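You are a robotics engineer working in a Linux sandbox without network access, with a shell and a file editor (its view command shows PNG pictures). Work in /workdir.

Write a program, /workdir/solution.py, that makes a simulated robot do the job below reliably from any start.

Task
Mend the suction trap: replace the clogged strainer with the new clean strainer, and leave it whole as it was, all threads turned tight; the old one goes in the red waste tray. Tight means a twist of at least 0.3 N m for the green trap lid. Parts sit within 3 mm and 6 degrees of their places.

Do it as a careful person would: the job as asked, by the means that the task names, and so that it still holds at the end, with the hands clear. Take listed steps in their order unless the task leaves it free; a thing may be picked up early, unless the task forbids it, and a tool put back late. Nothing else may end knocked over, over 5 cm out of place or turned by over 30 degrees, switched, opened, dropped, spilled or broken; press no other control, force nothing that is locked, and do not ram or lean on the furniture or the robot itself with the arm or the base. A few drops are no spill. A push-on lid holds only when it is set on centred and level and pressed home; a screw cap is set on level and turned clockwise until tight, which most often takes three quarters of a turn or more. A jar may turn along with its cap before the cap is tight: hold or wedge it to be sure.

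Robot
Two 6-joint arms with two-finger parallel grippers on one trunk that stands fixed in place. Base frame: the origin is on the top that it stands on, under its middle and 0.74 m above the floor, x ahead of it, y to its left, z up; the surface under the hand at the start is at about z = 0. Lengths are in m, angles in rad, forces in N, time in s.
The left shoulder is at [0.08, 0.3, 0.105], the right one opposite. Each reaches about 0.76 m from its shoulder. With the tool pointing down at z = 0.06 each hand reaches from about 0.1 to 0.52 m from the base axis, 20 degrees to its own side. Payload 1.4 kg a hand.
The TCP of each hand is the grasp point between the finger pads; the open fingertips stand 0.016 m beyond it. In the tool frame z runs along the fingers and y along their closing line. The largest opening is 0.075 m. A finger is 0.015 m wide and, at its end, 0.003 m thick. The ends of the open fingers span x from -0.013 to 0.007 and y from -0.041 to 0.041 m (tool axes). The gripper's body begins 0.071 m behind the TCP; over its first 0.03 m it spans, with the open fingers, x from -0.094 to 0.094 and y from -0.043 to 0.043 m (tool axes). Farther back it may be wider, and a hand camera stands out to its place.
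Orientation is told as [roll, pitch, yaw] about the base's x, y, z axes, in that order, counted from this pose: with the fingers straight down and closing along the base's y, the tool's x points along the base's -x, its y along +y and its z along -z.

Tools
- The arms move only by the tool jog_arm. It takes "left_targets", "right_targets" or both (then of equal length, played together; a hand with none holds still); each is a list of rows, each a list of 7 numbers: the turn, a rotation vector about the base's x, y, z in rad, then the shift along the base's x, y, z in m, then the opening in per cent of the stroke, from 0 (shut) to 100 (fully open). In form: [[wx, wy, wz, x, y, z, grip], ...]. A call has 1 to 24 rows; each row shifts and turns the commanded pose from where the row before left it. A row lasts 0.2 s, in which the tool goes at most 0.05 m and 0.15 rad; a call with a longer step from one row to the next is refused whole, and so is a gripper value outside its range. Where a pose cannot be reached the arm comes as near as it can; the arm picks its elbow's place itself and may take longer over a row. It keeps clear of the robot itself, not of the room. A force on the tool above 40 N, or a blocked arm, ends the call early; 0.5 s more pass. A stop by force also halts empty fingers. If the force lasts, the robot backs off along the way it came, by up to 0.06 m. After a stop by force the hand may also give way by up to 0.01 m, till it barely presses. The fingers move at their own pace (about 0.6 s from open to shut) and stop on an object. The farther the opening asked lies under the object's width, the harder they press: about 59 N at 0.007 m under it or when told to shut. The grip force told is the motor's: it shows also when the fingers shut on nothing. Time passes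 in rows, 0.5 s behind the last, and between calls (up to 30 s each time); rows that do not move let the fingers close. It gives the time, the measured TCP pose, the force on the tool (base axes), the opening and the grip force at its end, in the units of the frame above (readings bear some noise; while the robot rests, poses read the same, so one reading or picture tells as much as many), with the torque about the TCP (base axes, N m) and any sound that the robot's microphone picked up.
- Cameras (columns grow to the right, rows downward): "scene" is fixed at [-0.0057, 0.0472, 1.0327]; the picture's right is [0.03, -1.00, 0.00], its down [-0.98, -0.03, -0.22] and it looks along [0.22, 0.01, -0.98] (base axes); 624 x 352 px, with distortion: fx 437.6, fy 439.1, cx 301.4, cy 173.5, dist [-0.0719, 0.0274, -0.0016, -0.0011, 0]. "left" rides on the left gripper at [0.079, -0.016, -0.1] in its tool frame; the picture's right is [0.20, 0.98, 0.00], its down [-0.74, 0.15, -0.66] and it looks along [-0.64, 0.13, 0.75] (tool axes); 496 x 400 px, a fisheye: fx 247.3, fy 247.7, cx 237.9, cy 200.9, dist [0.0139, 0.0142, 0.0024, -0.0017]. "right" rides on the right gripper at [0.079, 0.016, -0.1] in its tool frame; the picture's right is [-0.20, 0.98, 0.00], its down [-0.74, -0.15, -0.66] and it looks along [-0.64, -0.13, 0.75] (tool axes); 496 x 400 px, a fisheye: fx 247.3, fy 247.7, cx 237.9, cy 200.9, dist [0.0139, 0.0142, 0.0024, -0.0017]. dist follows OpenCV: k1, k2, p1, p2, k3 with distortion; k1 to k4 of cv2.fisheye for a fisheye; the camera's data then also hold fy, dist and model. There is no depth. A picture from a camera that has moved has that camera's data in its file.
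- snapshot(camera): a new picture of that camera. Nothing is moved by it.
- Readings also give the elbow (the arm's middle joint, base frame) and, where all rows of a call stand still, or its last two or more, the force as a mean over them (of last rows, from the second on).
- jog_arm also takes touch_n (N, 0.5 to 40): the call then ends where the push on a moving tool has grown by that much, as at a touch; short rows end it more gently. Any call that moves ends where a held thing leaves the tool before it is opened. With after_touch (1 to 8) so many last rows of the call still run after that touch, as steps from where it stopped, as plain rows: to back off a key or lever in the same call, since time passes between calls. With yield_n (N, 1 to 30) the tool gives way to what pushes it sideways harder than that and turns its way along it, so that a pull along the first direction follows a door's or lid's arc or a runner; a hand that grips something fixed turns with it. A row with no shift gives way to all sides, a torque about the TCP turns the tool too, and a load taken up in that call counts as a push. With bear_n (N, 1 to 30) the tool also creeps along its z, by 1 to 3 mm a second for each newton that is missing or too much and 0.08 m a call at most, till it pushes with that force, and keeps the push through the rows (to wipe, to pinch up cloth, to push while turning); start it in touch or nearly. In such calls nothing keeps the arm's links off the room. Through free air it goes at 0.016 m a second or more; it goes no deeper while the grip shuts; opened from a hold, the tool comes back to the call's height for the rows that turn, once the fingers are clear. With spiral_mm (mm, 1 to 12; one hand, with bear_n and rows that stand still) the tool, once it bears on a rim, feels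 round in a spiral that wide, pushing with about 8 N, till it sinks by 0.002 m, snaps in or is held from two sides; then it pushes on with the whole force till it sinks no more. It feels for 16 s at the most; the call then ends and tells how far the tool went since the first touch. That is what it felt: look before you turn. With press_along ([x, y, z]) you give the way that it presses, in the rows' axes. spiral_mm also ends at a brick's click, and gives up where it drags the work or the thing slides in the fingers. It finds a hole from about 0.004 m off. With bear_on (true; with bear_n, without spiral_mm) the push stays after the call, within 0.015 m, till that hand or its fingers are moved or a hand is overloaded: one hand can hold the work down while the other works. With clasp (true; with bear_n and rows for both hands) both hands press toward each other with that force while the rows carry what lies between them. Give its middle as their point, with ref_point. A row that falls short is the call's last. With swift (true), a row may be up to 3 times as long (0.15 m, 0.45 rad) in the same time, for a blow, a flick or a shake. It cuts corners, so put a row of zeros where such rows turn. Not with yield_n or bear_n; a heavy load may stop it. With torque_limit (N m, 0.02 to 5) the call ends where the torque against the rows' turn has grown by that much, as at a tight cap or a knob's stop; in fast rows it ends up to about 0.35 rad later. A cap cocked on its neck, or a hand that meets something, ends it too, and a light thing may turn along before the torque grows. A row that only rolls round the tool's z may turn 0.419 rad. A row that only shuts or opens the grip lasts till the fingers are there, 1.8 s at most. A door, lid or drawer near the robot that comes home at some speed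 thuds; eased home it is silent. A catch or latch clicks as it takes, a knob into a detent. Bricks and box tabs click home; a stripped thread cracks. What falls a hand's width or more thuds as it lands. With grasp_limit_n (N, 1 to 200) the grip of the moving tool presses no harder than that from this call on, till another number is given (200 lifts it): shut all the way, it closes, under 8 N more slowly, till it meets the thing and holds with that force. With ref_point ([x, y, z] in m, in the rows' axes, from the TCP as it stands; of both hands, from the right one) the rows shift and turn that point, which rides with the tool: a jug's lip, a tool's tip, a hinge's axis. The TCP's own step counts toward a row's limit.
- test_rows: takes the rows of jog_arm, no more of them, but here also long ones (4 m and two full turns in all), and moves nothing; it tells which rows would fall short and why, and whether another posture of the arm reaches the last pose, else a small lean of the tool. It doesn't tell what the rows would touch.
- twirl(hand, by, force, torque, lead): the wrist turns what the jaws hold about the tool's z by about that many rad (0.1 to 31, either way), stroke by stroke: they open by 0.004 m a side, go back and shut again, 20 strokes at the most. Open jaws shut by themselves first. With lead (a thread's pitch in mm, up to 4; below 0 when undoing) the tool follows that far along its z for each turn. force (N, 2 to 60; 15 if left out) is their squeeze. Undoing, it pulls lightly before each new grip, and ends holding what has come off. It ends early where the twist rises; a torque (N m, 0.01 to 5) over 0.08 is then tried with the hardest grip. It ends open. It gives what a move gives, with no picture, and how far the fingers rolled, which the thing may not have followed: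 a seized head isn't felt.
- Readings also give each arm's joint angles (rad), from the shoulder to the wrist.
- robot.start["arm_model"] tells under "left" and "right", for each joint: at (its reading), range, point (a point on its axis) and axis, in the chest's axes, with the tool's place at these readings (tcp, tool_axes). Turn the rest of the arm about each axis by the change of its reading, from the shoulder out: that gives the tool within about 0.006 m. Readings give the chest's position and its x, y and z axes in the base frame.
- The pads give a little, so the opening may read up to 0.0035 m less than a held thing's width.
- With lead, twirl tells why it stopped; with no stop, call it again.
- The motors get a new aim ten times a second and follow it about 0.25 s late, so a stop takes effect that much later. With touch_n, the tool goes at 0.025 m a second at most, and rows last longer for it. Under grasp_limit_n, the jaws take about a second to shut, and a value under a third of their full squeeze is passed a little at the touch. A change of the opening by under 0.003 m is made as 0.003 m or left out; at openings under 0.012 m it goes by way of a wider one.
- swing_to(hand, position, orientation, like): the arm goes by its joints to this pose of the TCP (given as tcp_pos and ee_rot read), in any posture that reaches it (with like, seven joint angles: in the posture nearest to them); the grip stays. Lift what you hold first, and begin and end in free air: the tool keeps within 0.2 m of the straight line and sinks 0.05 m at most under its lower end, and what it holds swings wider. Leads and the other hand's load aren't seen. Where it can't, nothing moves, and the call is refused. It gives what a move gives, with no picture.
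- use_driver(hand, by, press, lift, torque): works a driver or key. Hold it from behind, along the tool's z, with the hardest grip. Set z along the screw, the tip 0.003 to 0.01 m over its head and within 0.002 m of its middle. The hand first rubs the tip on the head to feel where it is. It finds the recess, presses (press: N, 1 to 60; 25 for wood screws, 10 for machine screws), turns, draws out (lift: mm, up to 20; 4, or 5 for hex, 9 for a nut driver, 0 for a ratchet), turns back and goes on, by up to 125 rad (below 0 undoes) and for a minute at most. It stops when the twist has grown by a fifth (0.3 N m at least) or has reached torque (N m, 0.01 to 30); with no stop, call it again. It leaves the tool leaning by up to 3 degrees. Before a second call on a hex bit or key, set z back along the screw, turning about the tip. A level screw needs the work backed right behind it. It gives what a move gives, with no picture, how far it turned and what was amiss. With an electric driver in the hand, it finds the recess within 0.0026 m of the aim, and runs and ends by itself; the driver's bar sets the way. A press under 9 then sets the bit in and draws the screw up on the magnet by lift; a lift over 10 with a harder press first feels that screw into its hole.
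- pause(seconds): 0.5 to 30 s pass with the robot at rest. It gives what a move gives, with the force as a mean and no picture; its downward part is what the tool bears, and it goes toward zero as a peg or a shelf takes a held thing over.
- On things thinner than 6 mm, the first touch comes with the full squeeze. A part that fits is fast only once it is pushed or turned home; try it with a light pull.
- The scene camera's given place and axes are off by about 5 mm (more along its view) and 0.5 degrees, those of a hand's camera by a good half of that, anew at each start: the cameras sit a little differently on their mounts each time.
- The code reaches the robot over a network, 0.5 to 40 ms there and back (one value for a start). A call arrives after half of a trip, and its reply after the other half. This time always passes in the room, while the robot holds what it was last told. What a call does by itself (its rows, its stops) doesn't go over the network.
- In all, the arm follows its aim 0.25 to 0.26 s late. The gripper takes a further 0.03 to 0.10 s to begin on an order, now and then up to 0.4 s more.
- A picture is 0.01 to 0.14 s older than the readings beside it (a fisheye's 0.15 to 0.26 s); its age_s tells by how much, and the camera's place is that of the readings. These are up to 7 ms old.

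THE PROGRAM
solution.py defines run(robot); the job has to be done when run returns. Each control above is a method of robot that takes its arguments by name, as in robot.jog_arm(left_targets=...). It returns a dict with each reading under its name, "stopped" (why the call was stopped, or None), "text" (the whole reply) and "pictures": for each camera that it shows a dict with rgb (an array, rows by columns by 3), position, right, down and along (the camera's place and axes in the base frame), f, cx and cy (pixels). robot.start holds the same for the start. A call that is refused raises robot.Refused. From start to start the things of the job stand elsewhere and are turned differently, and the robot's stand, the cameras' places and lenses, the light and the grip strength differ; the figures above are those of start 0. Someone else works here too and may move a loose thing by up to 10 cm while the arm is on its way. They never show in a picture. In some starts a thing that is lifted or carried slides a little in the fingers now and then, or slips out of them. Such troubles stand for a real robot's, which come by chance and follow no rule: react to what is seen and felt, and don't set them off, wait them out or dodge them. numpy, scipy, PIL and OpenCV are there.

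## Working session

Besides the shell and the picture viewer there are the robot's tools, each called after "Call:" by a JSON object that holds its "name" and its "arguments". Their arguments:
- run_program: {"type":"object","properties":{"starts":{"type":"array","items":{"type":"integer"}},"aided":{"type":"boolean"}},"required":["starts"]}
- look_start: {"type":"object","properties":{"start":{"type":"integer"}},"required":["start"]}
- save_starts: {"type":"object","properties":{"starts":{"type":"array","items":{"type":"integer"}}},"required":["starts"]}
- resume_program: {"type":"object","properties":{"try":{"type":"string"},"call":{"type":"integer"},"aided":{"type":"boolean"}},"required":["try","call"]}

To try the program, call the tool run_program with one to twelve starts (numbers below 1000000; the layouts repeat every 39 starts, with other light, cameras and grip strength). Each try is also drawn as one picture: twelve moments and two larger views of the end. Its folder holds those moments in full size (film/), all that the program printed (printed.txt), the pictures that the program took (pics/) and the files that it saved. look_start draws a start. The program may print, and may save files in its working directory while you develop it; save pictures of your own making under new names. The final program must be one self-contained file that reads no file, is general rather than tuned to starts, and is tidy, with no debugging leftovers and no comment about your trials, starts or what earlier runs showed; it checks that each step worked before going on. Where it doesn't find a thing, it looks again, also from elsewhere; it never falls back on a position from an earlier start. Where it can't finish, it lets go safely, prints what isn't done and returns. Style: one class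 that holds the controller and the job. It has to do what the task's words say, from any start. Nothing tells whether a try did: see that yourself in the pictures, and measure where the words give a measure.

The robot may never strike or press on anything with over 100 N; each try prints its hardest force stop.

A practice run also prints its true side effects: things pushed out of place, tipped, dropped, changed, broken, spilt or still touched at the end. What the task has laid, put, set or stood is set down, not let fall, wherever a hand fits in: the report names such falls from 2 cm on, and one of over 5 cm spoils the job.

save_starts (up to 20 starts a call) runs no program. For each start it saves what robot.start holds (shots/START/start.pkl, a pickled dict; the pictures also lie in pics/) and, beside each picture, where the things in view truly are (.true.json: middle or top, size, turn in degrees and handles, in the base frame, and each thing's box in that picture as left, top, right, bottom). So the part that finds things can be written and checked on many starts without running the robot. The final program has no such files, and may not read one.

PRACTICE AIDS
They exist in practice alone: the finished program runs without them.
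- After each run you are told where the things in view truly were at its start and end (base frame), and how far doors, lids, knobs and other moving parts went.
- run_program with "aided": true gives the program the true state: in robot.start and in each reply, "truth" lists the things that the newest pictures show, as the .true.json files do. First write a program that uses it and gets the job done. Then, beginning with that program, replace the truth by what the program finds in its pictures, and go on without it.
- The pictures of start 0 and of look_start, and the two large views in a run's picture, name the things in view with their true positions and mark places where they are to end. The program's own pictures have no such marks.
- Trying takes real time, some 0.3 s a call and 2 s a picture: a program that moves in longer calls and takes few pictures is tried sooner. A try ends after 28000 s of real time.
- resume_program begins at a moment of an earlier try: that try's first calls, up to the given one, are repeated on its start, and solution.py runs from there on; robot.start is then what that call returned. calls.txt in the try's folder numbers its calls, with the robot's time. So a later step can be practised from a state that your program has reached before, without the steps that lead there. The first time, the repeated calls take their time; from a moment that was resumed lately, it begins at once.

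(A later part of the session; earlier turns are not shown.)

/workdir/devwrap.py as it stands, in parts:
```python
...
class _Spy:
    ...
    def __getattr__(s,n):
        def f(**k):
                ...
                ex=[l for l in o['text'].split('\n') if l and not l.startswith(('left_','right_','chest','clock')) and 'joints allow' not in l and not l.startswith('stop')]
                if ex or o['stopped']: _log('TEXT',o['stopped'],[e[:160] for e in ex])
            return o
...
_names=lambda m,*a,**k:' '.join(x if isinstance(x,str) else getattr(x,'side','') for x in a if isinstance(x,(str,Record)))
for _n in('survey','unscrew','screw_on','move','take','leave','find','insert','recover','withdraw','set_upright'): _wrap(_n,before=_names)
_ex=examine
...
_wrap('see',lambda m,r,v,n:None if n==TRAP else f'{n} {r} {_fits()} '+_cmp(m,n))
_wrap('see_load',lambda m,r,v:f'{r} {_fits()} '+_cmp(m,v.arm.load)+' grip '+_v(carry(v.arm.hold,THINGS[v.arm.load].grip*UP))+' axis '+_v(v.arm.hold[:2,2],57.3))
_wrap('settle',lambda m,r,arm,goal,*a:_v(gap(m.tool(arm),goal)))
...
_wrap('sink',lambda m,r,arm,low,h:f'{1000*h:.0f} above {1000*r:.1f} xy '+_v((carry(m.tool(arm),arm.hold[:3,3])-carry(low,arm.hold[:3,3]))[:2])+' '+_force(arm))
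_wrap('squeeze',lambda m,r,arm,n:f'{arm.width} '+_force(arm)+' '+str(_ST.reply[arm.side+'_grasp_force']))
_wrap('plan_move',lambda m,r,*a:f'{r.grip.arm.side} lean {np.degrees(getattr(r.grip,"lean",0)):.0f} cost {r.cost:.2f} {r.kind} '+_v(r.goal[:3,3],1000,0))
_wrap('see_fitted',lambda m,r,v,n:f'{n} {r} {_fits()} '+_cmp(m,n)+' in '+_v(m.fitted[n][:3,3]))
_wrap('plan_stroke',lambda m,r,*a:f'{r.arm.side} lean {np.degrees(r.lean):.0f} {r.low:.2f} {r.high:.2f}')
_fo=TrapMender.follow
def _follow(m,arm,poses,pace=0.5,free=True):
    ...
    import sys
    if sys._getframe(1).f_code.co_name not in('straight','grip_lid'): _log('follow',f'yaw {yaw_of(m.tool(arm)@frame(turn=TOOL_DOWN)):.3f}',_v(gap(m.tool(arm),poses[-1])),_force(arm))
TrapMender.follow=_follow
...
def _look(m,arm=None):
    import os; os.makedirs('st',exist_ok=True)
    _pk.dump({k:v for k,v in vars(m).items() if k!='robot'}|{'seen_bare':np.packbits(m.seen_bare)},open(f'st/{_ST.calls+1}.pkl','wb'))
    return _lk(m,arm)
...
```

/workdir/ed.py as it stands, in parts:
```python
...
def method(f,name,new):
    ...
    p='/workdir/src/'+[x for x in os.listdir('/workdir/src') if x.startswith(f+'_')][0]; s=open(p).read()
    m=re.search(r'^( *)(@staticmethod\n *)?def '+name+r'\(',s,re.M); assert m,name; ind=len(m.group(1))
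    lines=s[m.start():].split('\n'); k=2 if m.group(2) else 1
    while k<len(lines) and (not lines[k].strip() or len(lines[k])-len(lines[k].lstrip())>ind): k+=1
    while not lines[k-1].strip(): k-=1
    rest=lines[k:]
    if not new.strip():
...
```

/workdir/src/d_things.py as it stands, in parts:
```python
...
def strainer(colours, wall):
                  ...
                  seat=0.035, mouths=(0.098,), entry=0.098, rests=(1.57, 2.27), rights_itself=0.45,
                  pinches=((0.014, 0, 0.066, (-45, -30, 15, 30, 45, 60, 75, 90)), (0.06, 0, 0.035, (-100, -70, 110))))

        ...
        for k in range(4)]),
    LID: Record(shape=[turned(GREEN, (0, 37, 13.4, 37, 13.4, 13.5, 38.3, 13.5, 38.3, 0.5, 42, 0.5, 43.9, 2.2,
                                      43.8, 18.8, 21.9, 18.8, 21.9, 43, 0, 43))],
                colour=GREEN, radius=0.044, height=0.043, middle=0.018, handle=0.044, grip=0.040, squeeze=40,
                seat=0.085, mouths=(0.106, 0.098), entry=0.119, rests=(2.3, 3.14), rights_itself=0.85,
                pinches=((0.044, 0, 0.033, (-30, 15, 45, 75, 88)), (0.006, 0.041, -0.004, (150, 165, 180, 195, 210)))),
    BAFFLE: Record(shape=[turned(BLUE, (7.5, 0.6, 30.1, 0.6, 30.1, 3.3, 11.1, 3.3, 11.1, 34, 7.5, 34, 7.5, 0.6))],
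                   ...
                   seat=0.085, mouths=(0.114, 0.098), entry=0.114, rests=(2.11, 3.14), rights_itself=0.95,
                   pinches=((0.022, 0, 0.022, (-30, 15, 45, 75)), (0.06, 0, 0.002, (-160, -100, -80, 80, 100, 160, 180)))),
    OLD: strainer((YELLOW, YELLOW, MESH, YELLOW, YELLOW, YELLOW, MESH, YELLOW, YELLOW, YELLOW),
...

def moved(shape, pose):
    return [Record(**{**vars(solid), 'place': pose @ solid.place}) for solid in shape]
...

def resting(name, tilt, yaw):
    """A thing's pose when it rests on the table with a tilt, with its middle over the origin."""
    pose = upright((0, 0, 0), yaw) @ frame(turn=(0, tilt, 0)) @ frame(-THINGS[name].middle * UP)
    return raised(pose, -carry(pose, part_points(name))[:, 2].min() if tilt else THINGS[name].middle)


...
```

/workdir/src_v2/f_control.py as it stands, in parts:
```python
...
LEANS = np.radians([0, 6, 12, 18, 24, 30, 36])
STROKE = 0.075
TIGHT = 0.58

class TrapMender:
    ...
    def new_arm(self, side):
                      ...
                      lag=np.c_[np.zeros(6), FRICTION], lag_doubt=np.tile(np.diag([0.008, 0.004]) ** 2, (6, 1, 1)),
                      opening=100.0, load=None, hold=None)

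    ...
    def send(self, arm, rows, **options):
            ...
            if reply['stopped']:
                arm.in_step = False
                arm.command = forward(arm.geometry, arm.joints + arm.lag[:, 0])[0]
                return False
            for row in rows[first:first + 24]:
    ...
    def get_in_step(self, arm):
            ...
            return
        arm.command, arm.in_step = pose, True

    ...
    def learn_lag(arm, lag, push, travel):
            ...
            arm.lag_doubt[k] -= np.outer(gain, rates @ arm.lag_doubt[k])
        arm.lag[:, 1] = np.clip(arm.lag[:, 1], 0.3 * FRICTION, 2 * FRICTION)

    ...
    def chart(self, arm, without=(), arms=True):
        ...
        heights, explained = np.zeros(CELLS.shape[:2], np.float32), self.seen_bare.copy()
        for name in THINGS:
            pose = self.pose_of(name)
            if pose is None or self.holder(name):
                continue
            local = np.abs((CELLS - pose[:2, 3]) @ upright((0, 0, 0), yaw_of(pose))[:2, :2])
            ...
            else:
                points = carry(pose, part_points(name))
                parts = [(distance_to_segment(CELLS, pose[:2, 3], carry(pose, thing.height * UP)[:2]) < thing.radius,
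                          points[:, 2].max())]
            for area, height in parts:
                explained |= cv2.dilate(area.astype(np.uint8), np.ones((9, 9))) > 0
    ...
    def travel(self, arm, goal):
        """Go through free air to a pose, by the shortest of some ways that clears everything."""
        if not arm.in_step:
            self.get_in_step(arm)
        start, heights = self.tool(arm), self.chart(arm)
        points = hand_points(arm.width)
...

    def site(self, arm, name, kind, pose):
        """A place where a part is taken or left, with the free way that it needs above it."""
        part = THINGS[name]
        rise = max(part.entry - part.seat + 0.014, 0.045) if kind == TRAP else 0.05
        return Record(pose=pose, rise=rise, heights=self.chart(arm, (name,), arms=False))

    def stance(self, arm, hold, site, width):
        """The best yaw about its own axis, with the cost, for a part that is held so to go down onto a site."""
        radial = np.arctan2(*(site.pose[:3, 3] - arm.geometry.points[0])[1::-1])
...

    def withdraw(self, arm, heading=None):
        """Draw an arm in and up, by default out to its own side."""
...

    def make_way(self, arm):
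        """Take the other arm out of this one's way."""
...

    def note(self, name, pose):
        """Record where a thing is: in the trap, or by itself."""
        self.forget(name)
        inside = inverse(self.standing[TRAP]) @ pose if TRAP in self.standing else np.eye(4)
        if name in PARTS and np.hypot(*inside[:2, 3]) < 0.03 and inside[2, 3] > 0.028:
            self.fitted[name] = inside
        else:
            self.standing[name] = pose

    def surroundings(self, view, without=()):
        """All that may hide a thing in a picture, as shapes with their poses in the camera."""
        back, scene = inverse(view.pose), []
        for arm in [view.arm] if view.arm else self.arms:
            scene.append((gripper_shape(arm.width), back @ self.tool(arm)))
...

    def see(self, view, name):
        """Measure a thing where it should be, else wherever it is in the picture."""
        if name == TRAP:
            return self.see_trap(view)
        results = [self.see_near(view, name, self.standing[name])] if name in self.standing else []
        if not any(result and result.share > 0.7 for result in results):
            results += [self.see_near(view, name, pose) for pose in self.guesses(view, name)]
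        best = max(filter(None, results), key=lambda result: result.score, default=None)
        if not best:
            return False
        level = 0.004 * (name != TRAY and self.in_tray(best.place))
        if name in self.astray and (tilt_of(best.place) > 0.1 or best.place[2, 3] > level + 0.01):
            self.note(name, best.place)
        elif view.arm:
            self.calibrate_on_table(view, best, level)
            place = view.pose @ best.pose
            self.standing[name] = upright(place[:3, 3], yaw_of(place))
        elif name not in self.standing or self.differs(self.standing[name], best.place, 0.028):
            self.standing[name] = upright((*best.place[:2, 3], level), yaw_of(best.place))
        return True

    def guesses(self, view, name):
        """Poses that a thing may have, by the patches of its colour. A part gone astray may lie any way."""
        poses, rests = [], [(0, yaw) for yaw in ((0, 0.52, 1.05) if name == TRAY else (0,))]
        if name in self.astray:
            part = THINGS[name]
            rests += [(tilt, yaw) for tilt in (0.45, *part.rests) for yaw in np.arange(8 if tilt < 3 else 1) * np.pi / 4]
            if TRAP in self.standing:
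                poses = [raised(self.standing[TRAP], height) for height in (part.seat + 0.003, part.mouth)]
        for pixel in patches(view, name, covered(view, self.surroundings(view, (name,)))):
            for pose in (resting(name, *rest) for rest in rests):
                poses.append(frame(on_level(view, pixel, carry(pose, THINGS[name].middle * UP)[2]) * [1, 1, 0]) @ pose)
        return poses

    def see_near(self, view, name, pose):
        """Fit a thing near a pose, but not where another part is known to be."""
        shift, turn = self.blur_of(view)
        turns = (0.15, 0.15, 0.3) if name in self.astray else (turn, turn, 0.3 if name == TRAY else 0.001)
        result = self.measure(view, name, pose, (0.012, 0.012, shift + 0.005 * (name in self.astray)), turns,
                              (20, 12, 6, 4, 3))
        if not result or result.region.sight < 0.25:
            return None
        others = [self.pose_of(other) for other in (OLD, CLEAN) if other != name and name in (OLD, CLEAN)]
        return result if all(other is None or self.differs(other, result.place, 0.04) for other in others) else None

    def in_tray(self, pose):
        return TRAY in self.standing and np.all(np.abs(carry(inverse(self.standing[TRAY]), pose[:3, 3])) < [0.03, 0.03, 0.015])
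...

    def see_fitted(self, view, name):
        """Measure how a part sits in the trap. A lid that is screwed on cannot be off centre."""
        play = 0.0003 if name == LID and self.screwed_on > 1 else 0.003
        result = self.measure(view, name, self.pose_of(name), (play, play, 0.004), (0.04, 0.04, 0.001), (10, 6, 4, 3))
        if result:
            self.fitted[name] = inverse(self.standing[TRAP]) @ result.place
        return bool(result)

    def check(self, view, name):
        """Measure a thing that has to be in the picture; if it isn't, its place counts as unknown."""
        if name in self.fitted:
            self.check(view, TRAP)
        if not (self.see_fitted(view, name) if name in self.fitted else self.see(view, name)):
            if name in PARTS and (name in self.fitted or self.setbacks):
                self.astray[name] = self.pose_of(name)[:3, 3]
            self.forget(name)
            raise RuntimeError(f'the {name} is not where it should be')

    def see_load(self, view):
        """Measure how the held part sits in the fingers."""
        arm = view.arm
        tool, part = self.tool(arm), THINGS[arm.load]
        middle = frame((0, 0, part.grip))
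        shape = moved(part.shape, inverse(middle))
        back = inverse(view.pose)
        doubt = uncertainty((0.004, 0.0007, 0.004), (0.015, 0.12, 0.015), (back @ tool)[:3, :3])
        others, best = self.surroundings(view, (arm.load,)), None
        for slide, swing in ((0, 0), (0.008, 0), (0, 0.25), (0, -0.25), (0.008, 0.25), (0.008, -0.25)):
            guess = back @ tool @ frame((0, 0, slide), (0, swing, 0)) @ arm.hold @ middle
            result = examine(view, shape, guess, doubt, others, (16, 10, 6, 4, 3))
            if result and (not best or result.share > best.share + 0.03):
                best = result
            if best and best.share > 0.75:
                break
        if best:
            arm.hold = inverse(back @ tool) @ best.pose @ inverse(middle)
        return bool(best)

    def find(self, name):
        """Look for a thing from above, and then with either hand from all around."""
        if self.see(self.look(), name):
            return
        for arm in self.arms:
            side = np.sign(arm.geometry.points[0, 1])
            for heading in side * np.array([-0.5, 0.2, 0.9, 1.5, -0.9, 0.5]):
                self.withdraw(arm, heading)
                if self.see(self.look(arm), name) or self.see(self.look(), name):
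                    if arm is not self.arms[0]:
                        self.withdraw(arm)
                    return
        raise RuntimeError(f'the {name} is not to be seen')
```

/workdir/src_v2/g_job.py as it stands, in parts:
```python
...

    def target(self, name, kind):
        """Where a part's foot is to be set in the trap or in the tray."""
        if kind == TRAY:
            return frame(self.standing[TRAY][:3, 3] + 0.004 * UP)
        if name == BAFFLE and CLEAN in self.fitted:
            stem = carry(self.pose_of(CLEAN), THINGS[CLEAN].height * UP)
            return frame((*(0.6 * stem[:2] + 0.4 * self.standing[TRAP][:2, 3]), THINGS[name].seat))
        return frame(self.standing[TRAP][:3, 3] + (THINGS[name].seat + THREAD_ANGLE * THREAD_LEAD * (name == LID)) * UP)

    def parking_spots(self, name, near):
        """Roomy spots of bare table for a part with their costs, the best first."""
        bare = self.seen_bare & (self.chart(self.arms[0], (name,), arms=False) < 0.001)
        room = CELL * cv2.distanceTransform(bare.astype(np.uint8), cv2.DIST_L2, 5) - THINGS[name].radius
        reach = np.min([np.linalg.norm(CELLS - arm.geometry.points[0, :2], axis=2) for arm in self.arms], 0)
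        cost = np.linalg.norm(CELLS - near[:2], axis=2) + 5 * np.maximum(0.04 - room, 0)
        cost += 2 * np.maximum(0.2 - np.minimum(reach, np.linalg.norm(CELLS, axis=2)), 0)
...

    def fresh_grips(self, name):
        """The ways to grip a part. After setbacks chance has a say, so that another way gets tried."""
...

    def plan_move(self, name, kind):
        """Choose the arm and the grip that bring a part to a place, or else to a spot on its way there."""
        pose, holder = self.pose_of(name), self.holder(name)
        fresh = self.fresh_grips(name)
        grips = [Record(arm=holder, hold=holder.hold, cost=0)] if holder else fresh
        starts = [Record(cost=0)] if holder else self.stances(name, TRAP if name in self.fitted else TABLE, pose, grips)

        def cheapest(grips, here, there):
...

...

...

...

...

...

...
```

```bash
cd /workdir && python3 - <<'E'
from ed import *
sub('d','''(0, 37, 13.4, 37, 13.4, 13.5, 38.3, 13.5, 38.3, 0.5, 42, 0.5, 43.9, 2.2,
                                      43.8, 18.8,''','''(0, 37, 13.3, 37, 13.3, 14.3, 38.3, 14.3, 38.3, 2, 43.8, 2,
                                      43.8, 18.8,''')
sub('d','''def moved(shape, pose):''','''def backed(pose, distance, toppled):
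    """A tool pose drawn back: straight up, or along the fingers where the part lies toppled."""
    return pose @ frame(-distance * UP) if toppled else raised(pose, distance)


def moved(shape, pose):''')
sub('d','''def resting(name, tilt, yaw):
    """A thing's pose when it rests on the table with a tilt, with its middle over the origin."""
    pose = upright((0, 0, 0), yaw) @ frame(turn=(0, tilt, 0)) @ frame(-THINGS[name].middle * UP)
    return raised(pose, -carry(pose, part_points(name))[:, 2].min() if tilt else THINGS[name].middle)
''','''def resting(name, tilt, yaw=0.0):
    """A thing's pose when it touches the table with a tilt, with its middle over the origin."""
    pose = upright((0, 0, 0), yaw) @ frame(turn=(0, tilt, 0)) @ frame(-THINGS[name].middle * UP)
    return raised(pose, -lowest(name, pose) if tilt else THINGS[name].middle)


def lowest(name, pose):
    return carry(pose, part_points(name))[:, 2].min() if name in PARTS else pose[2, 3]


def middle_of(name, pose):
    return carry(pose, THINGS[name].middle * UP)
''')

# ---- control
sub('f','''                arm.in_step = False
                arm.command = forward(arm.geometry, arm.joints + arm.lag[:, 0])[0]
''','''                arm.in_step, arm.command = False, forward(arm.geometry, arm.joints)[0]
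''')
sub('f','''                      opening=100.0, load=None, hold=None)''','''                      opening=100.0, load=None, hold=None, grasp=0.0, used=False)''')
sub('f','''        arm.lag[:, 1] = np.clip(arm.lag[:, 1], 0.3 * FRICTION, 2 * FRICTION)''',
'''        arm.lag = np.c_[np.clip(arm.lag[:, 0], -0.025, 0.025), np.clip(arm.lag[:, 1], 0.3 * FRICTION, 2 * FRICTION)]''')
sub('f','''        arm.command, arm.in_step = pose, True''','''        arm.command, arm.in_step, arm.used = pose, True, True''')
sub('f','''                points = carry(pose, part_points(name))
                parts = [(distance_to_segment(CELLS, pose[:2, 3], carry(pose, thing.height * UP)[:2]) < thing.radius,
                          points[:, 2].max())]
''','''                points = carry(pose, part_points(name))
                hull = cv2.convexHull(np.round((points[:, :2] - CELLS[0, 0]) / CELL).astype(np.int32)[:, ::-1].copy())
                parts = [(cv2.fillConvexPoly(np.zeros(heights.shape, np.uint8), hull, 1) > 0, points[:, 2].max())]
''')
method('f','site','''
    def site(self, arm, name, kind, pose):
        """A place where a part is taken or left, with the free way that it needs above it."""
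        part, toppled = THINGS[name], tilt_of(pose) > TOPPLED
        rise = max(part.entry - part.seat + 0.014, 0.045) if kind == TRAP else 0.05
        return Record(pose=pose, toppled=toppled, rise=0.1 if toppled else rise,
                      heights=self.chart(arm, (name,), arms=False))
''')
method('f','stance','''
    def stance(self, arm, hold, width, site, turns=TURNS):
        """The best yaw about its own axis, with the cost, for a part that is held so to go down onto a site."""
        radial = np.arctan2(*(site.pose[:3, 3] - arm.geometry.points[0])[1::-1])
        points, best = hand_points(width), Record(cost=np.inf, yaw=radial)
        tips, body = points[points[:, 2] > -0.02], points[points[:, 2] < -0.02]
        for turn in turns:
            low = axial(site.pose, radial + turn) @ inverse(hold)
            cost = 6 * abs(low[2, 1]) * np.sin(tilt_of(site.pose)) + 500 * max(0.002 - carry(low, tips)[:, 2].min(), 0)
            for pose in (backed(low, site.rise, site.toppled), low):
                joints = self.solve(arm, pose, 0.05) if cost < best.cost else None
                if joints is None:
                    break
                room = self.clearance(arm, joints, site.heights, body)
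                cost += 0.08 * joints[5] ** 2 + 8 * max(0.12 - self.joint_margin(arm, joints), 0)
                cost += 100 * max(0.03 - stretch(forward(arm.geometry, joints)[1]), 0)
                cost += 20 * max(0.025 - room, 0) + 200 * max(0.005 - room, 0)
            else:
                if cost < best.cost:
                    best = Record(cost=cost, yaw=radial + turn, pose=low)
        return best
''')
method('f','withdraw','''
    def visit(self, arm, poses):
        """Take the hand to the first of some poses that has room for it, and tell whether there is one."""
        heights = self.chart(arm)
        for pose in poses:
            joints = self.lifted(arm, pose, 0, 0)
            if joints is not None and self.clearance(arm, joints, heights, hand_points(STROKE)) > 0.015:
                self.travel(arm, forward(arm.geometry, joints)[0])
                return True
        return False

    def withdraw(self, arm, headings=(0.5, 0.9, 0.1, 1.3)):
        """Draw an arm in and up, in a direction that counts outward from straight ahead."""
        base = arm.geometry.points[0]
        return self.visit(arm, [upright(base * [1, 1, 0], heading * np.sign(base[1])) @ frame((reach, 0, 0))
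                                @ leaning(0.19, 0.22) for reach in (0.22, 0.17) for heading in headings])

    def hover_near(self, arm, point, height, turns=(0, -0.6, 0.6)):
        """Bring the hand to where its camera has a good view of a point."""
        yaw = np.arctan2(*(point - arm.geometry.points[0])[1::-1])
        return self.visit(arm, [upright(point * [1, 1, 0], yaw + turn) @ frame((-back, 0, 0)) @ leaning(height, lean)
                                for back, lean in ((0.03, 0.1), (0.06, 0.3), (0.12, 0.45)) for turn in turns])
''')
method('f','make_way','''
    def make_way(self, arm, point):
        """Take the other arm away if it stands toward the middle or near a point that this one goes to."""
        for other in self.arms:
            base, hand = other.geometry.points[0], self.tool(other)[:3, 3]
            inward = (base[1] - hand[1]) * np.sign(base[1])
            if other is not arm and (inward > 0.04 or np.hypot(*(hand - point)[:2]) < 0.17):
                self.withdraw(other)
''')
method('f','note','''
    def note(self, name, pose):
        """Record where a part is: in the trap, where it has little play, or by itself."""
        self.forget(name)
        inside = inverse(self.standing[TRAP]) @ pose if TRAP in self.standing else np.eye(4)
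        off_centre = np.hypot(*inside[:2, 3])
        if off_centre < 0.035 and lowest(name, inside) > 0.028:
            if tilt_of(inside) < 0.12 and inside[2, 3] < THINGS[name].mouths[-1] - 0.004:
                inside[:2, 3] *= min(1, 0.0018 / (off_centre + 1e-9))
            self.fitted[name] = inside
        else:
            self.standing[name] = pose
''')
method('f','see','''
    def see(self, view, name):
        """Measure a thing where it should be, else wherever it is in the picture."""
        if name == TRAP:
            return self.see_trap(view)
        known = self.standing.get(name)
        results = [] if known is None else [self.see_near(view, name, known)]
        if not any(result and result.share > 0.7 for result in results):
            results += [self.see_near(view, name, pose) for pose in self.guesses(view, name)
                        if known is None or not self.differs(known, pose, 0.15)]
        best = max(filter(None, results), key=lambda result: result.score, default=None)
        if not best:
            return False
        rest = self.rest_near(name, best.place)
        if rest is None:
            self.note(name, best.place)
        elif view.arm:
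            self.calibrate_on_table(view, best, rest)
            self.standing[name] = frame((view.pose @ best.pose)[:3, 3], rest[:3, :3])
        elif known is None or self.differs(known, rest, 0.028):
            self.standing[name] = rest
        return True

    def rest_near(self, name, pose):
        """The nearest pose in which a thing rests on the table or in the tray; None where it is propped up."""
        floor = 0.004 * (name != TRAY and self.in_tray(name, pose))
        if name not in self.astray:
            return upright((*pose[:2, 3], floor), yaw_of(pose))
        tilt = min((0, *THINGS[name].rests), key=lambda rest: abs(rest - tilt_of(pose)))
        axis = np.r_[np.sin(tilt) * unit(pose[:2, 2]), np.cos(tilt)]
        rest = stepped(pose, np.r_[0, 0, 0, arc(pose[:3, 2], axis)])
        rest = raised(rest, floor - (lowest(name, rest) if tilt else rest[2, 3]))
        return None if self.differs(pose, rest, 0.011, 0.1) else rest
''')
method('f','guesses','''
    def guesses(self, view, name):
        """Poses that a thing may have, by the patches of its colour. A part gone astray may lie any way."""
        poses, rests = [], [(0, yaw) for yaw in ((0, 0.52, 1.05) if name == TRAY else (0,))]
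        if name in self.astray:
            rests += [(tilt, yaw) for tilt in (0.45, *THINGS[name].rests)
                      for yaw in np.arange(8 if tilt < 3 else 1) * np.pi / 4]
        for pixel in patches(view, name, covered(view, self.surroundings(view, (name,)))):
            for floor in self.floors(view, name, pixel):
                for pose in (raised(resting(name, *rest), floor) for rest in rests):
                    poses.append(frame(on_level(view, pixel, middle_of(name, pose)[2]) * [1, 1, 0]) @ pose)
        return poses

    def floors(self, view, name, pixel):
        """The heights of what a thing that shows at a pixel may rest on."""
        heights = [0.0]
        if name in self.astray and TRAP in self.standing:
            for height, radius in ((0.018, 0.09), (THINGS[TRAP].height, 0.05)):
                spot = on_level(view, pixel, height + THINGS[name].middle)
                if np.hypot(*(spot - self.standing[TRAP][:3, 3])[:2]) < radius:
                    heights.append(height)
        return heights
''')
method('f','see_near','''
    def see_near(self, view, name, pose):
        """Fit a thing near a pose, with some table around it, but not where its twin is known to be."""
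        shift, turn = self.blur_of(view)
        astray = name in self.astray
        turns = (0.15, 0.15, 0.3) if astray else (turn, turn, 0.3 if name == TRAY else 0.001)
        result = self.measure(view, name, pose, (0.012, 0.012, shift + 0.005 * astray), turns, (20, 12, 6, 4, 3))
        if not result or result.region.sight < 0.25 or result.region.bare < 0.2 or (astray and result.share < 0.58):
            return None
        twins = [self.pose_of(other) for other in (OLD, CLEAN) if other != name and name in (OLD, CLEAN)]
        return result if all(twin is None or self.differs(twin, result.place, 0.04) for twin in twins) else None
''')
method('f','in_tray','''
    def in_tray(self, name, pose):
        if TRAY not in self.standing or lowest(name, pose) > 0.015:
            return False
        return np.abs(carry(inverse(self.standing[TRAY]), middle_of(name, pose))[:2]).max() < 0.03
''')
method('f','calibrate_on_table','''
    def calibrate_on_table(self, view, result, rest):
        """Learn the arm's errors from the height and tilt at which a thing that rests on the table is seen."""
        arm = view.arm
        tilt = 0.01 if tilt_of(rest) < 0.1 else 0.04
        arm.doubt += np.diag([0.0007] * 6 + [0] * 9) ** 2
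        self.calibrate(arm, lambda errors: inverse(self.camera(arm, errors)) @ rest, result.pose,
                       result.doubt + uncertainty((1, 1, 0.001), (tilt, tilt, 1), view.pose[:3, :3].T))
        view.pose = self.camera(arm)
''')
method('f','see_fitted','''
    def see_fitted(self, view, name):
        """Measure how a part sits in the trap. A lid that is screwed on cannot be off centre."""
        play = 0.0003 if name == LID and self.screwed_on > 1 else 0.003
        result = self.measure(view, name, self.pose_of(name), (play, play, 0.004), (0.04, 0.04, 0.001), (10, 6, 4, 3))
        if result:
            self.note(name, result.place)
        return bool(result)

    def see_astray(self, view, name):
        """Look for a lost part: in the trap, where it may have fallen back, and around it."""
        if TRAP in self.standing and self.see_trap(view):
            part = THINGS[name]
            results = [self.measure(view, name, raised(self.standing[TRAP], height), (0.002, 0.002, 0.003),
                                    (0.04, 0.04, 0.001), (10, 6, 4, 3))
                       for height in np.arange(part.seat + 0.001, part.mouths[0] + 0.005, 0.007)]
            best = max(filter(None, results), key=lambda result: result.score, default=None)
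            if best and best.share > 0.7 and best.region.sight > 0.15:
                self.note(name, best.place)
                return True
        return self.see(view, name)
''')
method('f','see_load','''
    def see_load(self, view):
        """Measure how the held part sits in the fingers."""
        arm = view.arm
        tool = inverse(view.pose) @ self.tool(arm)
        shape = moved(THINGS[arm.load].shape, arm.hold)
        doubt = uncertainty((0.004, 0.0007, 0.004), (0.015, 0.12, 0.015), tool[:3, :3])
        others, best = self.surroundings(view, (arm.load,)), None
        for slide, swing in ((0, 0), (0.008, 0), (0, 0.25), (0, -0.25), (0.008, 0.25), (0.008, -0.25), (0, 0.5), (0, -0.5)):
            result = examine(view, shape, tool @ frame((0, 0, slide), (0, swing, 0)), doubt, others, (16, 10, 6, 4, 3))
            if result and (not best or result.share > best.share + 0.03):
                best = result
            if best and best.share > 0.75:
                break
        if best:
            arm.hold = inverse(tool) @ best.pose @ arm.hold
        return bool(best)

    def check_spot(self, view, spot, radius):
        """Make sure that a spot of table is still bare."""
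        near = np.linalg.norm(CELLS - spot[:2], axis=2) < radius
        pixels = project(view, carry(inverse(view.pose), np.c_[CELLS[near], np.zeros(near.sum())]))
        shown = in_picture(view, pixels) & (sample(covered(view, self.surroundings(view)).astype(np.float32), pixels) < 0.1)
        if np.sum(shown & (sample(view.bare, pixels) < 0.2)) > 0.2 * near.sum():
            self.seen_bare[near] = False
            raise RuntimeError('something lies on the chosen spot')
''')
method('f','find','''
    def find(self, name):
        """Look for a thing from above, and then with either hand from all around."""
        if self.see(self.look(), name):
            return
        for arm in self.arms:
            for heading in (-0.5, 0.2, 0.9, 1.5, -0.9, 0.5):
                if self.withdraw(arm, (heading,)) and (self.see(self.look(arm), name) or self.see(self.look(), name)):
                    return
            self.withdraw(arm)
        raise RuntimeError(f'the {name} is not to be seen')

    def find_astray(self, name):
        """Look for a lost part from near by: where it was lost, where its colour shows, and in widening rings."""
        lost = self.astray[name]

        def inspect(point):
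            for arm in sorted(self.arms, key=lambda arm: np.linalg.norm(point - arm.geometry.points[0]) - 0.3 * arm.used):
                if np.linalg.norm(point - arm.geometry.points[0]) < 0.7:
                    self.make_way(arm, point)
                    if self.hover_near(arm, point, 0.17):
                        return self.see_astray(self.look(arm), name)
            return False

        if inspect(lost):
            return
        for arm in self.arms:
            if arm.used:
                self.withdraw(arm, (-0.7, -0.3) if abs(lost[1]) > 0.35 else (0.9, 0.5))
        view = self.look()
        hidden = covered(view, self.surroundings(view, (name,)))
        points = [on_level(view, pixel, THINGS[name].middle) for pixel in patches(view, name, hidden)]
        points.sort(key=lambda point: np.linalg.norm(point - lost))
        points += [lost + upright((0, 0, 0), angle)[:3, 0] * radius
                   for radius in (0.14, 0.3) for angle in np.arange(0, 6.2, 0.17 / radius)]
        if not any(inspect(point) for point in points):
            raise RuntimeError(f'the {name} is not to be seen')
''')
sub('f','''STROKE = 0.075
''','''TURNS = sorted(np.radians(np.arange(-180, 180, 15)), key=abs)
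CROSSWISE = np.radians([-90, 90, -105, 105, -75, 75])
TOPPLED = 0.5
STROKE = 0.075
''')
E
```

```text
(no output)
```

```bash
cd /workdir && python3 - <<'E'
from ed import *
method('f','check','''
    def check(self, view, name):
        """Measure a thing that has to be in the picture; if it isn't, its place counts as unknown."""
        if name in self.fitted:
            self.check(view, TRAP)
        if not (self.see_fitted(view, name) if name in self.fitted else self.see(view, name)):
            self.lose(name)
            raise RuntimeError(f'the {name} is not where it should be')

    def lose(self, name):
        if name in PARTS:
            self.astray[name] = middle_of(name, self.pose_of(name)) * [1, 1, 0]
        self.forget(name)
''')
method('g','target','''
    def target(self, name, kind):
        """Where a part's foot is to be set in the trap or in the tray."""
        height = 0.004 if kind == TRAY else THINGS[name].seat + THREAD_ANGLE * THREAD_LEAD * (name == LID)
        return frame(self.standing[kind][:3, 3] * [1, 1, 0] + height * UP)

    def mouth(self, name, height):
        """Where a part's foot enters a close fit: over the trap's neck, or on what sticks out of it."""
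        centre, guide = self.standing[TRAP][:3, 3], PARTS[PARTS.index(name) - 1]
        if height > THINGS[TRAP].height and guide in self.fitted:
            centre = 0.25 * centre + 0.75 * carry(self.pose_of(guide), THINGS[guide].height * UP)
        return frame((*centre[:2], height))
''')
method('g','fresh_grips','''
    def fresh_grips(self, name, toppled=False):
        """The ways to grip a part. After setbacks chance has a say, so that another way gets tried."""
        part = THINGS[name]
        if toppled:
            ways = [(width, side * aside, height, np.radians(lean), 0.5 * number)
                    for number, (width, aside, height, leans) in enumerate(part.pinches)
                    for lean in leans for side in ((1, -1) if aside else (1,))]
        else:
            ways = [(part.handle, 0, part.grip, lean, lean) for lean in LEANS]
        return [Record(arm=arm, width=width, hold=inverse(frame((0, aside, 0)) @ leaning(height, lean)),
                       cost=cost + number + self.chance.uniform(0, 0.3 * min(self.setbacks, 4)))
                for number, arm in enumerate(self.arms) for width, aside, height, lean, cost in ways]
''')
method('g','stances','''
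    def stances(self, name, kind, pose, grips, rest=np.eye(4), turns=TURNS):
        """The best stance at a place for each of some grips; the part is to have the pose 'rest' there."""
        sites = {arm.side: self.site(arm, name, kind, pose) for arm in {id(g.arm): g.arm for g in grips}.values()}
        return [self.stance(grip.arm, grip.hold @ inverse(rest), grip.width + SPARE, sites[grip.arm.side], turns)
                for grip in grips]

    @staticmethod
    def cheapest(grips, starts, ends, **details):
        return min((Record(cost=grip.cost + start.cost + end.cost, grip=grip, start=start, end=end, **details)
                    for grip, start, end in zip(grips, starts, ends)), key=lambda plan: plan.cost)
''')
method('g','plan_move','''
    def plan_move(self, name, kind):
        """Choose the arm and the grip that bring a part to a place, or else to a spot on its way there."""
        pose, holder = self.pose_of(name), self.holder(name)
        if holder:
            grips, starts = [Record(arm=holder, width=holder.grasp, hold=holder.hold, cost=0)], [Record(cost=0)]
        else:
            grips = self.fresh_grips(name, tilt_of(pose) > TOPPLED)
            starts = self.stances(name, TRAP if name in self.fitted else TABLE, pose, grips)
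        askew = tilt_of(inverse(holder.hold) @ frame(turn=TOOL_DOWN)) > 1 if holder else tilt_of(pose) > TOPPLED
        plans = [] if askew else self.upright_plans(name, kind, grips, starts)
        if min((plan.cost for plan in plans), default=np.inf) > 8:
            plans += self.righting_plans(name, grips, starts)
        best = min(plans, key=lambda plan: plan.cost, default=None)
        if not best or best.cost > 30:
            raise RuntimeError(f'there is no way to bring the {name} to the {kind}')
        return best

    def upright_plans(self, name, kind, grips, starts):
        """Plans that set a part down upright: at its place, or on a spot from which a new grip gets it there."""
        plans, near, fresh = [], self.pose_of(name)[:3, 3], self.fresh_grips(name)
        if kind != TABLE:
            goal = self.target(name, kind)
            plans.append(self.cheapest(grips, starts, self.stances(name, kind, goal, grips),
                                       kind=kind, goal=goal, rest=np.eye(4)))
            if plans[0].cost < 2:
                return plans
            near, ends = (near + goal[:3, 3]) / 2, self.stances(name, kind, goal, fresh)
        for spot, cost in self.parking_spots(name, near):
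            plans.append(self.cheapest(grips, starts, self.stances(name, TABLE, spot, grips),
                                       kind=TABLE, goal=spot, rest=np.eye(4)))
            if kind != TABLE:
                cost += self.cheapest(fresh, self.stances(name, TABLE, spot, fresh), ends).cost
            plans[-1].cost += cost
        return plans

    def righting_plans(self, name, grips, starts):
        """Plans that set a part down so that it settles upright, or else lay it crosswise for a better grip."""
        part, plans = THINGS[name], []
        usable = sorted((k for k, start in enumerate(starts) if start.cost < 20), key=lambda k: starts[k].cost)[:10]
        grips, starts = [grips[k] for k in usable], [starts[k] for k in usable]
        ends = [(tilt, TURNS, 2 * abs(tilt)) for tilt in np.linspace(-1, 1, 7) * part.rights_itself]
        ends += [(side * part.rests[0], CROSSWISE, 7) for side in (1, -1)]
        for spot, cost in self.parking_spots(name, self.pose_of(name)[:3, 3], 0.03)[:4 * bool(usable)]:
            for tilt, turns, trouble in ends:
                rest = resting(name, tilt)
                plans.append(self.cheapest(grips, starts, self.stances(name, TABLE, spot, grips, rest, turns),
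                                           kind=TABLE, goal=spot, rest=rest))
                plans[-1].cost += 0.5 * cost + trouble
        return plans
''')
sub('g','def parking_spots(self, name, near):','def parking_spots(self, name, near, more_room=0.0):')
sub('g','5 * np.maximum(0.04 - room, 0)','5 * np.maximum(0.04 + more_room - room, 0)')
method('g','grip_pose','''
    def grip_pose(self, name, yaw, hold):
        """The tool's pose for a grip with a yaw about the part's axis. A slight tilt is only a blur."""
        pose, handle = self.pose_of(name), THINGS[name].grip * UP
        if tilt_of(pose) < 0.12:
            pose = frame(carry(pose, handle) - handle)
        return axial(pose, yaw) @ inverse(hold)
''')
method('g','close_in','''
    def close_in(self, name, grip, yaw):
        """Bring the open fingers to a grip, looking at the part from some way off and again from there."""
        arm, toppled = grip.arm, tilt_of(self.pose_of(name)) > TOPPLED
        hover = 0.1 if toppled else self.hover(name)
        self.make_way(arm, self.pose_of(name)[:3, 3])
        self.set_opening(arm, grip.width + SPARE)
        planned = self.grip_pose(name, yaw, grip.hold)
        self.travel(arm, backed(planned, hover, toppled))
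        self.check(self.look(arm), name)
        pose = self.grip_pose(name, yaw, grip.hold)
        if self.differs(planned, pose, 0.025, 0.2):
            raise RuntimeError(f'the {name} is elsewhere than planned')
        self.settle(arm, backed(pose, 0.05 if toppled else hover - 0.012, toppled), 0.002)
        if toppled:
            self.check(self.look(arm), name)
            pose = self.grip_pose(name, yaw, grip.hold)
            self.settle(arm, backed(pose, 0.04, toppled), 0.002)
        self.straight(arm, backed(pose, 0.002, toppled))
        self.centre_on(name, grip, yaw)
''')
method('g','centre_on','''
    def centre_on(self, name, grip, yaw):
        planned = self.grip_pose(name, yaw, grip.hold)
        self.check(self.look(grip.arm), name)
        if self.differs(planned, self.grip_pose(name, yaw, grip.hold), 0.01, 0.25):
            raise RuntimeError(f'the {name} is not between the fingers')
        self.settle(grip.arm, self.grip_pose(name, yaw, grip.hold))
''')
method('g','squeeze','''
    def squeeze(self, name, grip):
        grip.arm.grasp = grip.width
        self.set_opening(grip.arm, 0, grasp_limit_n=THINGS[name].squeeze)
        if not self.grips(grip.arm):
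            raise RuntimeError(f'the fingers have missed the {name}')
''')
method('g','grips','''
    @staticmethod
    def grips(arm):
        return abs(arm.width - arm.grasp + 0.001) < min(0.005, 0.6 * arm.grasp)
''')
method('g','let_go','''
    def let_go(self, arm):
        self.relax(arm)
        self.set_opening(arm, arm.grasp + 0.022)
''')
method('g','take','''
    def take(self, name, plan):
        """Grip a part, lift it clear, and see how it sits in the fingers."""
        grip, arm, in_trap = plan.grip, plan.grip.arm, name in self.fitted
        self.close_in(name, grip, plan.start.yaw)
        self.squeeze(name, grip)
        start, pose = self.tool(arm), self.pose_of(name)
        miss = inverse(start) @ self.grip_pose(name, plan.start.yaw, grip.hold)
        miss[1, 3] = 0
        if in_trap and name == LID:
            self.straight(arm, raised(start, 0.011), free=False)
            if self.tool(arm)[2, 3] < start[2, 3] + 0.005:
                self.straight(arm, start, free=False)
                self.screwed_on = 2.0
                raise RuntimeError('the lid is still on its thread')
        self.forget(name)
        self.astray.pop(name, None)
        arm.load, arm.hold = name, miss @ grip.hold
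        lift = max(THINGS[name].entry - lowest(name, pose), 0) + 0.012 if in_trap else 0.03
        self.straight(arm, raised(start, lift), free=False)
        self.check_load(self.look(arm))
''')
sub('g','self.grips(view.arm, view.arm.load)','self.grips(view.arm)')
method('g','insert','''
    def insert(self, arm, yaw):
        """Lower the load into the trap, through one close fit after the other."""
        name = arm.load
        mouths, seat = THINGS[name].mouths, self.target(name, TRAP)[2, 3]
        for height in mouths:
            self.enter(arm, yaw, height, height - seat if height == mouths[-1] else 0.008)
        self.sink(arm, axial(self.target(name, TRAP), yaw) @ inverse(arm.hold), -0.002)

    def enter(self, arm, yaw, height, depth):
        """Sink into a close fit step by step; where the load catches, look again and try a little to one side."""
        depths = np.linspace(min(0.008, depth), depth, int(depth / 0.013) + 1)
        for count in range(9):
            centred = axial(self.mouth(arm.load, height), yaw) @ inverse(arm.hold)
            aside = frame(upright((0, 0, 0), 2.4 * count)[:3, 0] * 0.001 * np.sqrt(count)) @ centred
            self.settle(arm, raised(aside, 0.0045), 0.0006)
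            if all(self.sink(arm, aside if deep < 0.02 else centred, -deep) < 0.0045 for deep in depths):
                return
            self.straight(arm, raised(centred, 0.006), free=False)
            view = self.look(arm)
            self.check_load(view)
            self.check(view, TRAP)
        raise RuntimeError(f'the {arm.load} does not go in')

    def set_down(self, arm, low):
        """Lower the load until the table or the tray bears it."""
        self.straight(arm, raised(low, 0.006))
        for depth in np.arange(0.004, 0.025, 0.004):
            if self.sink(arm, low, -depth) > 0.003:
                break
''')
method('g','leave','''
    def leave(self, name, plan):
        """Carry the load to a place, set it down there, and look at it."""
        arm, kind, low = plan.grip.arm, plan.kind, plan.end.pose
        goal, rise = plan.goal, self.site(arm, name, kind, plan.goal).rise
        self.make_way(arm, goal[:3, 3])
        self.travel(arm, raised(low, rise))
        for _ in range(3):
            view = self.look(arm)
            self.check_load(view)
            if kind == TABLE:
                self.check_spot(view, goal[:3, 3], THINGS[name].radius + 0.005)
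            else:
                self.check(view, kind)
                goal = self.target(name, kind)
            low, before = axial(goal, plan.end.yaw) @ plan.rest @ inverse(arm.hold), low
            if self.differs(plan.end.pose, low, 0.025, 0.15):
                raise RuntimeError(f'the {name} needs another way to the {kind}')
            if not self.differs(before, low, 0.0015 if kind == TRAP else 0.006, 0.02 if kind == TRAP else 0.06):
                break
            self.settle(arm, raised(low, rise - 0.006), 0.0015)
        if kind == TRAP:
            self.insert(arm, plan.end.yaw)
        else:
            self.set_down(arm, low)
        pose = self.pose_of(name)
        self.let_go(arm)
        arm.load = None
        self.note(name, pose if tilt_of(plan.rest) else frame(pose[:3, 3]))
        self.rise(arm, 0.07 if tilt_of(plan.rest) else self.hover(name))
        if tilt_of(plan.rest):
            self.lose(name)
        else:
            self.check(self.look(arm), name)
''')
method('g','is_at','''
    def is_at(self, name, kind):
        if kind == TRAP:
            pose = self.fitted.get(name)
            return pose is not None and pose[2, 3] < self.target(name, TRAP)[2, 3] + 0.005 and tilt_of(pose) < 0.07
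        return name in self.standing and self.in_tray(name, self.standing[name])
''')
method('g','move','''
    def move(self, name, kind):
        """Bring a part to the trap, the tray or a free spot on the table, or at least nearer to it."""
        if not self.holder(name):
            self.take(name, self.plan_move(name, kind))
        self.leave(name, self.plan_move(name, kind))
''')
sub('g','hand_points(part.handle + 0.026)','hand_points(part.handle + SPARE)')
sub('g','''best = Record(score=score, arm=arm, lean=lean, low=yaws[first], high=yaws[after - 1])''',
'''best = Record(score=score, arm=arm, width=part.handle, hold=inverse(leaning(part.grip, lean)),
                                      low=yaws[first], high=yaws[after - 1])''')
method('g','grip_lid','''
    def grip_lid(self, stroke, yaw):
        """Grip the lid's knob at the yaw where a stroke begins."""
        arm, middle = stroke.arm, (stroke.low + stroke.high) / 2
        if self.differs(self.tool(arm), self.grip_pose(LID, 0, stroke.hold), 0.012):
            grips = [grip for grip in self.fresh_grips(LID) if grip.arm is arm]
            plan = self.cheapest(grips, *[self.stances(LID, TRAP, self.pose_of(LID), grips)] * 2)
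            self.close_in(LID, plan.grip, plan.start.yaw)
        now = middle + wrapped(yaw_of(self.tool(arm) @ frame(turn=TOOL_DOWN)) - middle)
        now = np.clip(now, stroke.low, stroke.high)
        self.straight(arm, raised(self.grip_pose(LID, now, stroke.hold), 0.007))
        self.follow(arm, [raised(self.grip_pose(LID, angle, stroke.hold), 0.007)
                          for angle in np.linspace(now, yaw, int(abs(yaw - now) / 0.05) + 2)], 1.0)
        self.centre_on(LID, stroke, yaw)
        self.squeeze(LID, stroke)
        return self.tool(arm)
''')
sub('g','self.let_go(arm, LID)','self.let_go(arm)')
method('g','survey','''
    def survey(self):
        """Find the trap, the clean strainer and the tray, and calibrate the working arm on the trap."""
        for arm in (None, *self.arms):
            view = self.look(arm)
            for name in (TRAP, CLEAN, TRAY):
                if name not in self.standing:
                    self.see(view, name)
        if TRAP not in self.standing:
            self.find(TRAP)
        arm = self.plan_stroke().arm
        self.withdraw(arm)
        self.look()
        for turn in (0, -0.8, 0.8):
            if self.hover_near(arm, self.standing[TRAP][:3, 3], 0.18, (turn,)):
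                view = self.look(arm)
                if self.see_trap(view):
                    self.see(view, CLEAN)
                    self.see(view, TRAY)

    def review(self):
        """Notice from above what has been moved, and look for what is missing."""
        view = self.look()
        for name in (TRAY, *PARTS):
            if name in self.standing and name not in self.astray:
                self.see(view, name)
        for name in THINGS:
            if self.pose_of(name) is None:
                self.find_astray(name) if name in self.astray else self.find(name)
''')
sub('g','''        for name in THINGS:
            if self.pose_of(name) is None:
                self.find(name)
        if not self.still_to_do():''','''        self.review()
        if not self.still_to_do():''')
method('g','recover','''
    def recover(self):
        """After a setback: notice a lost load, open the fingers unless they carry something, and rise."""
        for arm in self.arms:
            if arm.load and not self.grips(arm):
                self.lose(arm.load)
                arm.load = None
            if not arm.load and not arm.opening:
                self.set_opening(arm, arm.width + 0.022)
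            height = self.tool(arm)[2, 3]
            if arm.used and height < 0.16:
                self.rise(arm, 0.17 - height)

    def attempt(self, step, *arguments):
        try:
            step(*arguments)
        except (RuntimeError, self.robot.Refused) as setback:
            print(f'Setback: {setback}.')
            return False
        return True

    def unload(self, arm):
        """Put the load down on whatever lies under it."""
        pose = self.tool(arm)
        for depth in np.arange(0.008, lowest(arm.load, self.pose_of(arm.load)) + 0.02, 0.008):
            if self.sink(arm, pose, -depth) > 0.006:
                break
        self.lose(arm.load)
        self.let_go(arm)
        arm.load = None

    def finish(self):
        """Empty the hands, take them away, and tell what is left undone."""
        for arm in self.arms:
            if arm.load and not self.attempt(self.move, arm.load, TABLE) and arm.load:
                self.attempt(self.unload, arm)
            self.attempt(self.recover)
            if arm.used:
                self.attempt(self.withdraw, arm)
        for name, kind in self.still_to_do():
            print(f'Not done: the {name} is not in its place in the {kind}.')
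        print('The trap is mended.' if self.tight else 'Not done: the lid is not turned tight on the mended trap.')
''')
method('g','mend','''
    def mend(self):
        if not self.attempt(self.survey):
            self.attempt(self.recover)
        for _ in range(50):
            if self.attempt(self.advance):
                self.setbacks = 0
            else:
                self.setbacks += 1
                self.attempt(self.recover)
            if self.tight or self.setbacks > 7:
                break
        self.finish()
''')
sub('f','STROKE = 0.075\n','STROKE = 0.075\nSPARE = 0.026\n')
sub('f','''        if not arm.in_step:
            self.get_in_step(arm)
        start, heights''','''        if not arm.used:
            self.get_in_step(arm)
            self.play(arm, [self.lifted(arm, self.tool(arm), 0.165, 0.01, -1)])
        if not arm.in_step:
            self.get_in_step(arm)
        start, heights''')
s=open('/workdir/devwrap.py').read()
s=s.replace("lambda m,r,arm,n:f'{arm.width} '+_force(arm)+' '+str(_ST.reply[arm.side+'_grasp_force'])","lambda m,r,n,g:f'{g.arm.width} '+_force(g.arm)+' '+str(_ST.reply[g.arm.side+'_grasp_force'])")
s=s.replace('''f'{r.grip.arm.side} lean {np.degrees(getattr(r.grip,"lean",0)):.0f} cost''','''f'{r.grip.arm.side} w {r.grip.width} lean {np.degrees(np.arctan2(-r.grip.hold[0,2],-r.grip.hold[2,2])):.0f} rest {np.degrees(tilt_of(r.rest)):.0f} cost''')
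s=s.replace("f'{r.arm.side} lean {np.degrees(r.lean):.0f} ","f'{r.arm.side} lean {np.degrees(np.arctan2(-r.hold[0,2],-r.hold[2,2])):.0f} ")
s=s.replace("'find','insert',","'find','find_astray','insert','enter','unload',")
s=s.replace("_wrap('see_load'","_wrap('see_astray',lambda m,r,v,n:f'{n} {r} {_fits()} '+_cmp(m,n))\n_wrap('see_load'")
s=s.replace("_cmp(m,n)+' in '+_v(m.fitted[n][:3,3]))","_cmp(m,n)+' in '+_v(m.fitted.get(n,np.eye(4))[:3,3]))")
s=s.replace("if ex or o['stopped']: _log('TEXT',o['stopped'],[e[:160] for e in ex])","ex=[e for e in ex if not e.startswith('stops so far')]\n                if ex or o['stopped']: _log('TEXT',o['stopped'],[e[:160] for e in ex if not e.startswith('stopped in')])")
open('/workdir/devwrap.py','w').write(s)
E
./mk.sh dev
```

```text
1851 solution.py
```

```bash
cd /workdir && python3 - <<'E'
from ed import *
sub('f','''            self.play(arm, [self.lifted(arm, self.tool(arm), 0.165, 0.01, -1)])
''','''            self.rise(arm, 0.045)
''')
sub('d','''pinches=((0.044, 0, 0.033, (-30, 15, 45, 75, 88)), (0.006, 0.041, -0.004, (150, 165, 180, 195, 210)))),''',
'''pinches=((0.044, 0, 0.032, (75, 88)), (0.044, 0, 0.039, (-30, 15, 45)),
                         (0.006, 0.041, -0.004, (155, 180, 195, 210)))),''')
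E
cat > t31.py <<'E'
from replay import *
import time
m,v=restore('021_start3',273)
for a in m.arms: a.grasp=0; a.used=True
m.astray={LID:np.array([.35,.6,0])}
t=time.time(); print(m.see_astray(v,LID),m.pose_of(LID).round(3),time.time()-t)
def show(p): print(p.grip.arm.side,p.grip.width,'lean %.0f'%np.degrees(np.arctan2(-p.grip.hold[0,2],-p.grip.hold[2,2])),'rest %.0f'%np.degrees(tilt_of(p.rest)),'cost %.2f'%p.cost,'%.2f %.2f'%(p.start.cost,p.end.cost),p.goal[:3,3],p.kind)
t=time.time(); show(m.plan_move(LID,TRAP)); print(time.time()-t)
for name in (LID,BAFFLE,CLEAN):
  for tilt in THINGS[name].rests:
    for xy in ((.3,.6),(.22,.4)):
      out=[]
      for yaw in np.arange(8 if tilt<3 else 1)*np.pi/4:
        m.forget(name); m.standing[name]=frame((*xy,0))@resting(name,tilt,yaw+np.arctan2(xy[1]-.3,xy[0]-.06))
        try: p=m.plan_move(name,TRAP); out.append('%d/%.0f/%.0f/%.1f'%(p.grip.width*1000,np.degrees(np.arctan2(-p.grip.hold[0,2],-p.grip.hold[2,2])),np.degrees(tilt_of(p.rest)),p.cost))
        except RuntimeError: out.append('--')
      print(name,tilt,xy,*out)
  m.forget(name)
E
time python3 t31.py
```

```text
True [[-1.    -0.002 -0.     0.42 ]
 [-0.002  1.     0.002  0.659]
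 [ 0.     0.002 -1.     0.047]
 [ 0.     0.     0.     1.   ]] 1.3527371883392334
left 0.006 lean -150 rest 132 cost 8.55 0.00 0.26 [0.285 0.645 0.   ] table
1.4477026462554932
green lid 2.3 (0.3, 0.6) 6/155/132/8.5 6/155/132/8.8 44/88/32/5.3 44/88/32/4.3 -- -- 6/-150/132/9.6 6/155/132/8.8
green lid 2.3 (0.22, 0.4) 6/180/132/15.3 6/-150/132/9.3 44/88/32/6.0 44/88/32/2.7 -- 44/88/32/7.3 6/-150/132/9.4 6/-165/132/8.8
green lid 3.14 (0.3, 0.6) 6/-165/132/8.4
green lid 3.14 (0.22, 0.4) 6/-165/132/8.4
blue baffle 2.11 (0.3, 0.6) 60/160/121/8.0 60/100/54/10.4 60/100/54/3.7 60/-80/36/2.9 60/-80/36/2.5 60/-80/36/4.6 60/100/54/8.5 60/160/121/8.2
blue baffle 2.11 (0.22, 0.4) -- 60/100/54/5.8 60/100/54/3.3 60/-80/36/2.9 60/-100/54/14.4 60/-100/54/3.4 60/100/54/3.2 60/100/54/5.9
blue baffle 3.14 (0.3, 0.6) 60/-160/121/8.0
blue baffle 3.14 (0.22, 0.4) 60/-160/121/8.1
clean strainer 1.57 (0.3, 0.6) 60/110/90/8.0 14/90/26/3.1 14/75/9/1.6 14/-45/0/1.2 14/-45/0/0.7 60/-70/17/2.4 14/90/26/3.9 14/90/26/3.7
clean strainer 1.57 (0.22, 0.4) 14/90/26/1.2 14/90/26/2.0 14/60/0/2.0 14/60/0/1.8 60/-70/26/11.3 14/60/0/1.7 14/90/26/2.1 14/90/26/2.1
clean strainer 2.27 (0.3, 0.6) -- 60/110/90/12.0 60/110/90/8.5 60/-70/17/6.0 60/-70/17/5.3 60/-100/90/8.4 60/110/90/11.8 --
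clean strainer 2.27 (0.22, 0.4) -- 60/110/90/9.8 14/90/26/7.1 14/90/26/7.8 60/-100/90/25.0 60/-100/90/8.3 60/110/90/8.7 60/110/90/9.7
real	1m43.937s
user	1m42.610s
sys	0m0.139s
```

```bash
cd /workdir && python3 - <<'E'
from ed import *
sub('d','(155, 180, 195, 210)','(155, 180, 195, 210, 228)')
sub('d','(-160, -100, -80, 80, 100, 160, 180)','(-160, -125, -100, -80, 80, 100, 125, 160, 180)')
sub('d','(-100, -70, 110)','(-130, -100, -70, 70, 100, 130)')
E
python3 res.py 017_start3 271 '
for a in m.arms: a.grasp=0; a.used=a is m.arms[0]
m.astray[LID]=m.astray[LID]*[1,1,0]
m.survey=lambda:None
m.mend()
'; sed -i "s/for k,v in vars(m).items() if k!='robot'/for k,v in vars(m).items() if k not in('robot','survey')/" devwrap.py; ./mk.sh dev extra.py
```

```text
1864 solution.py
resume 017_start3 270
1864 solution.py
```

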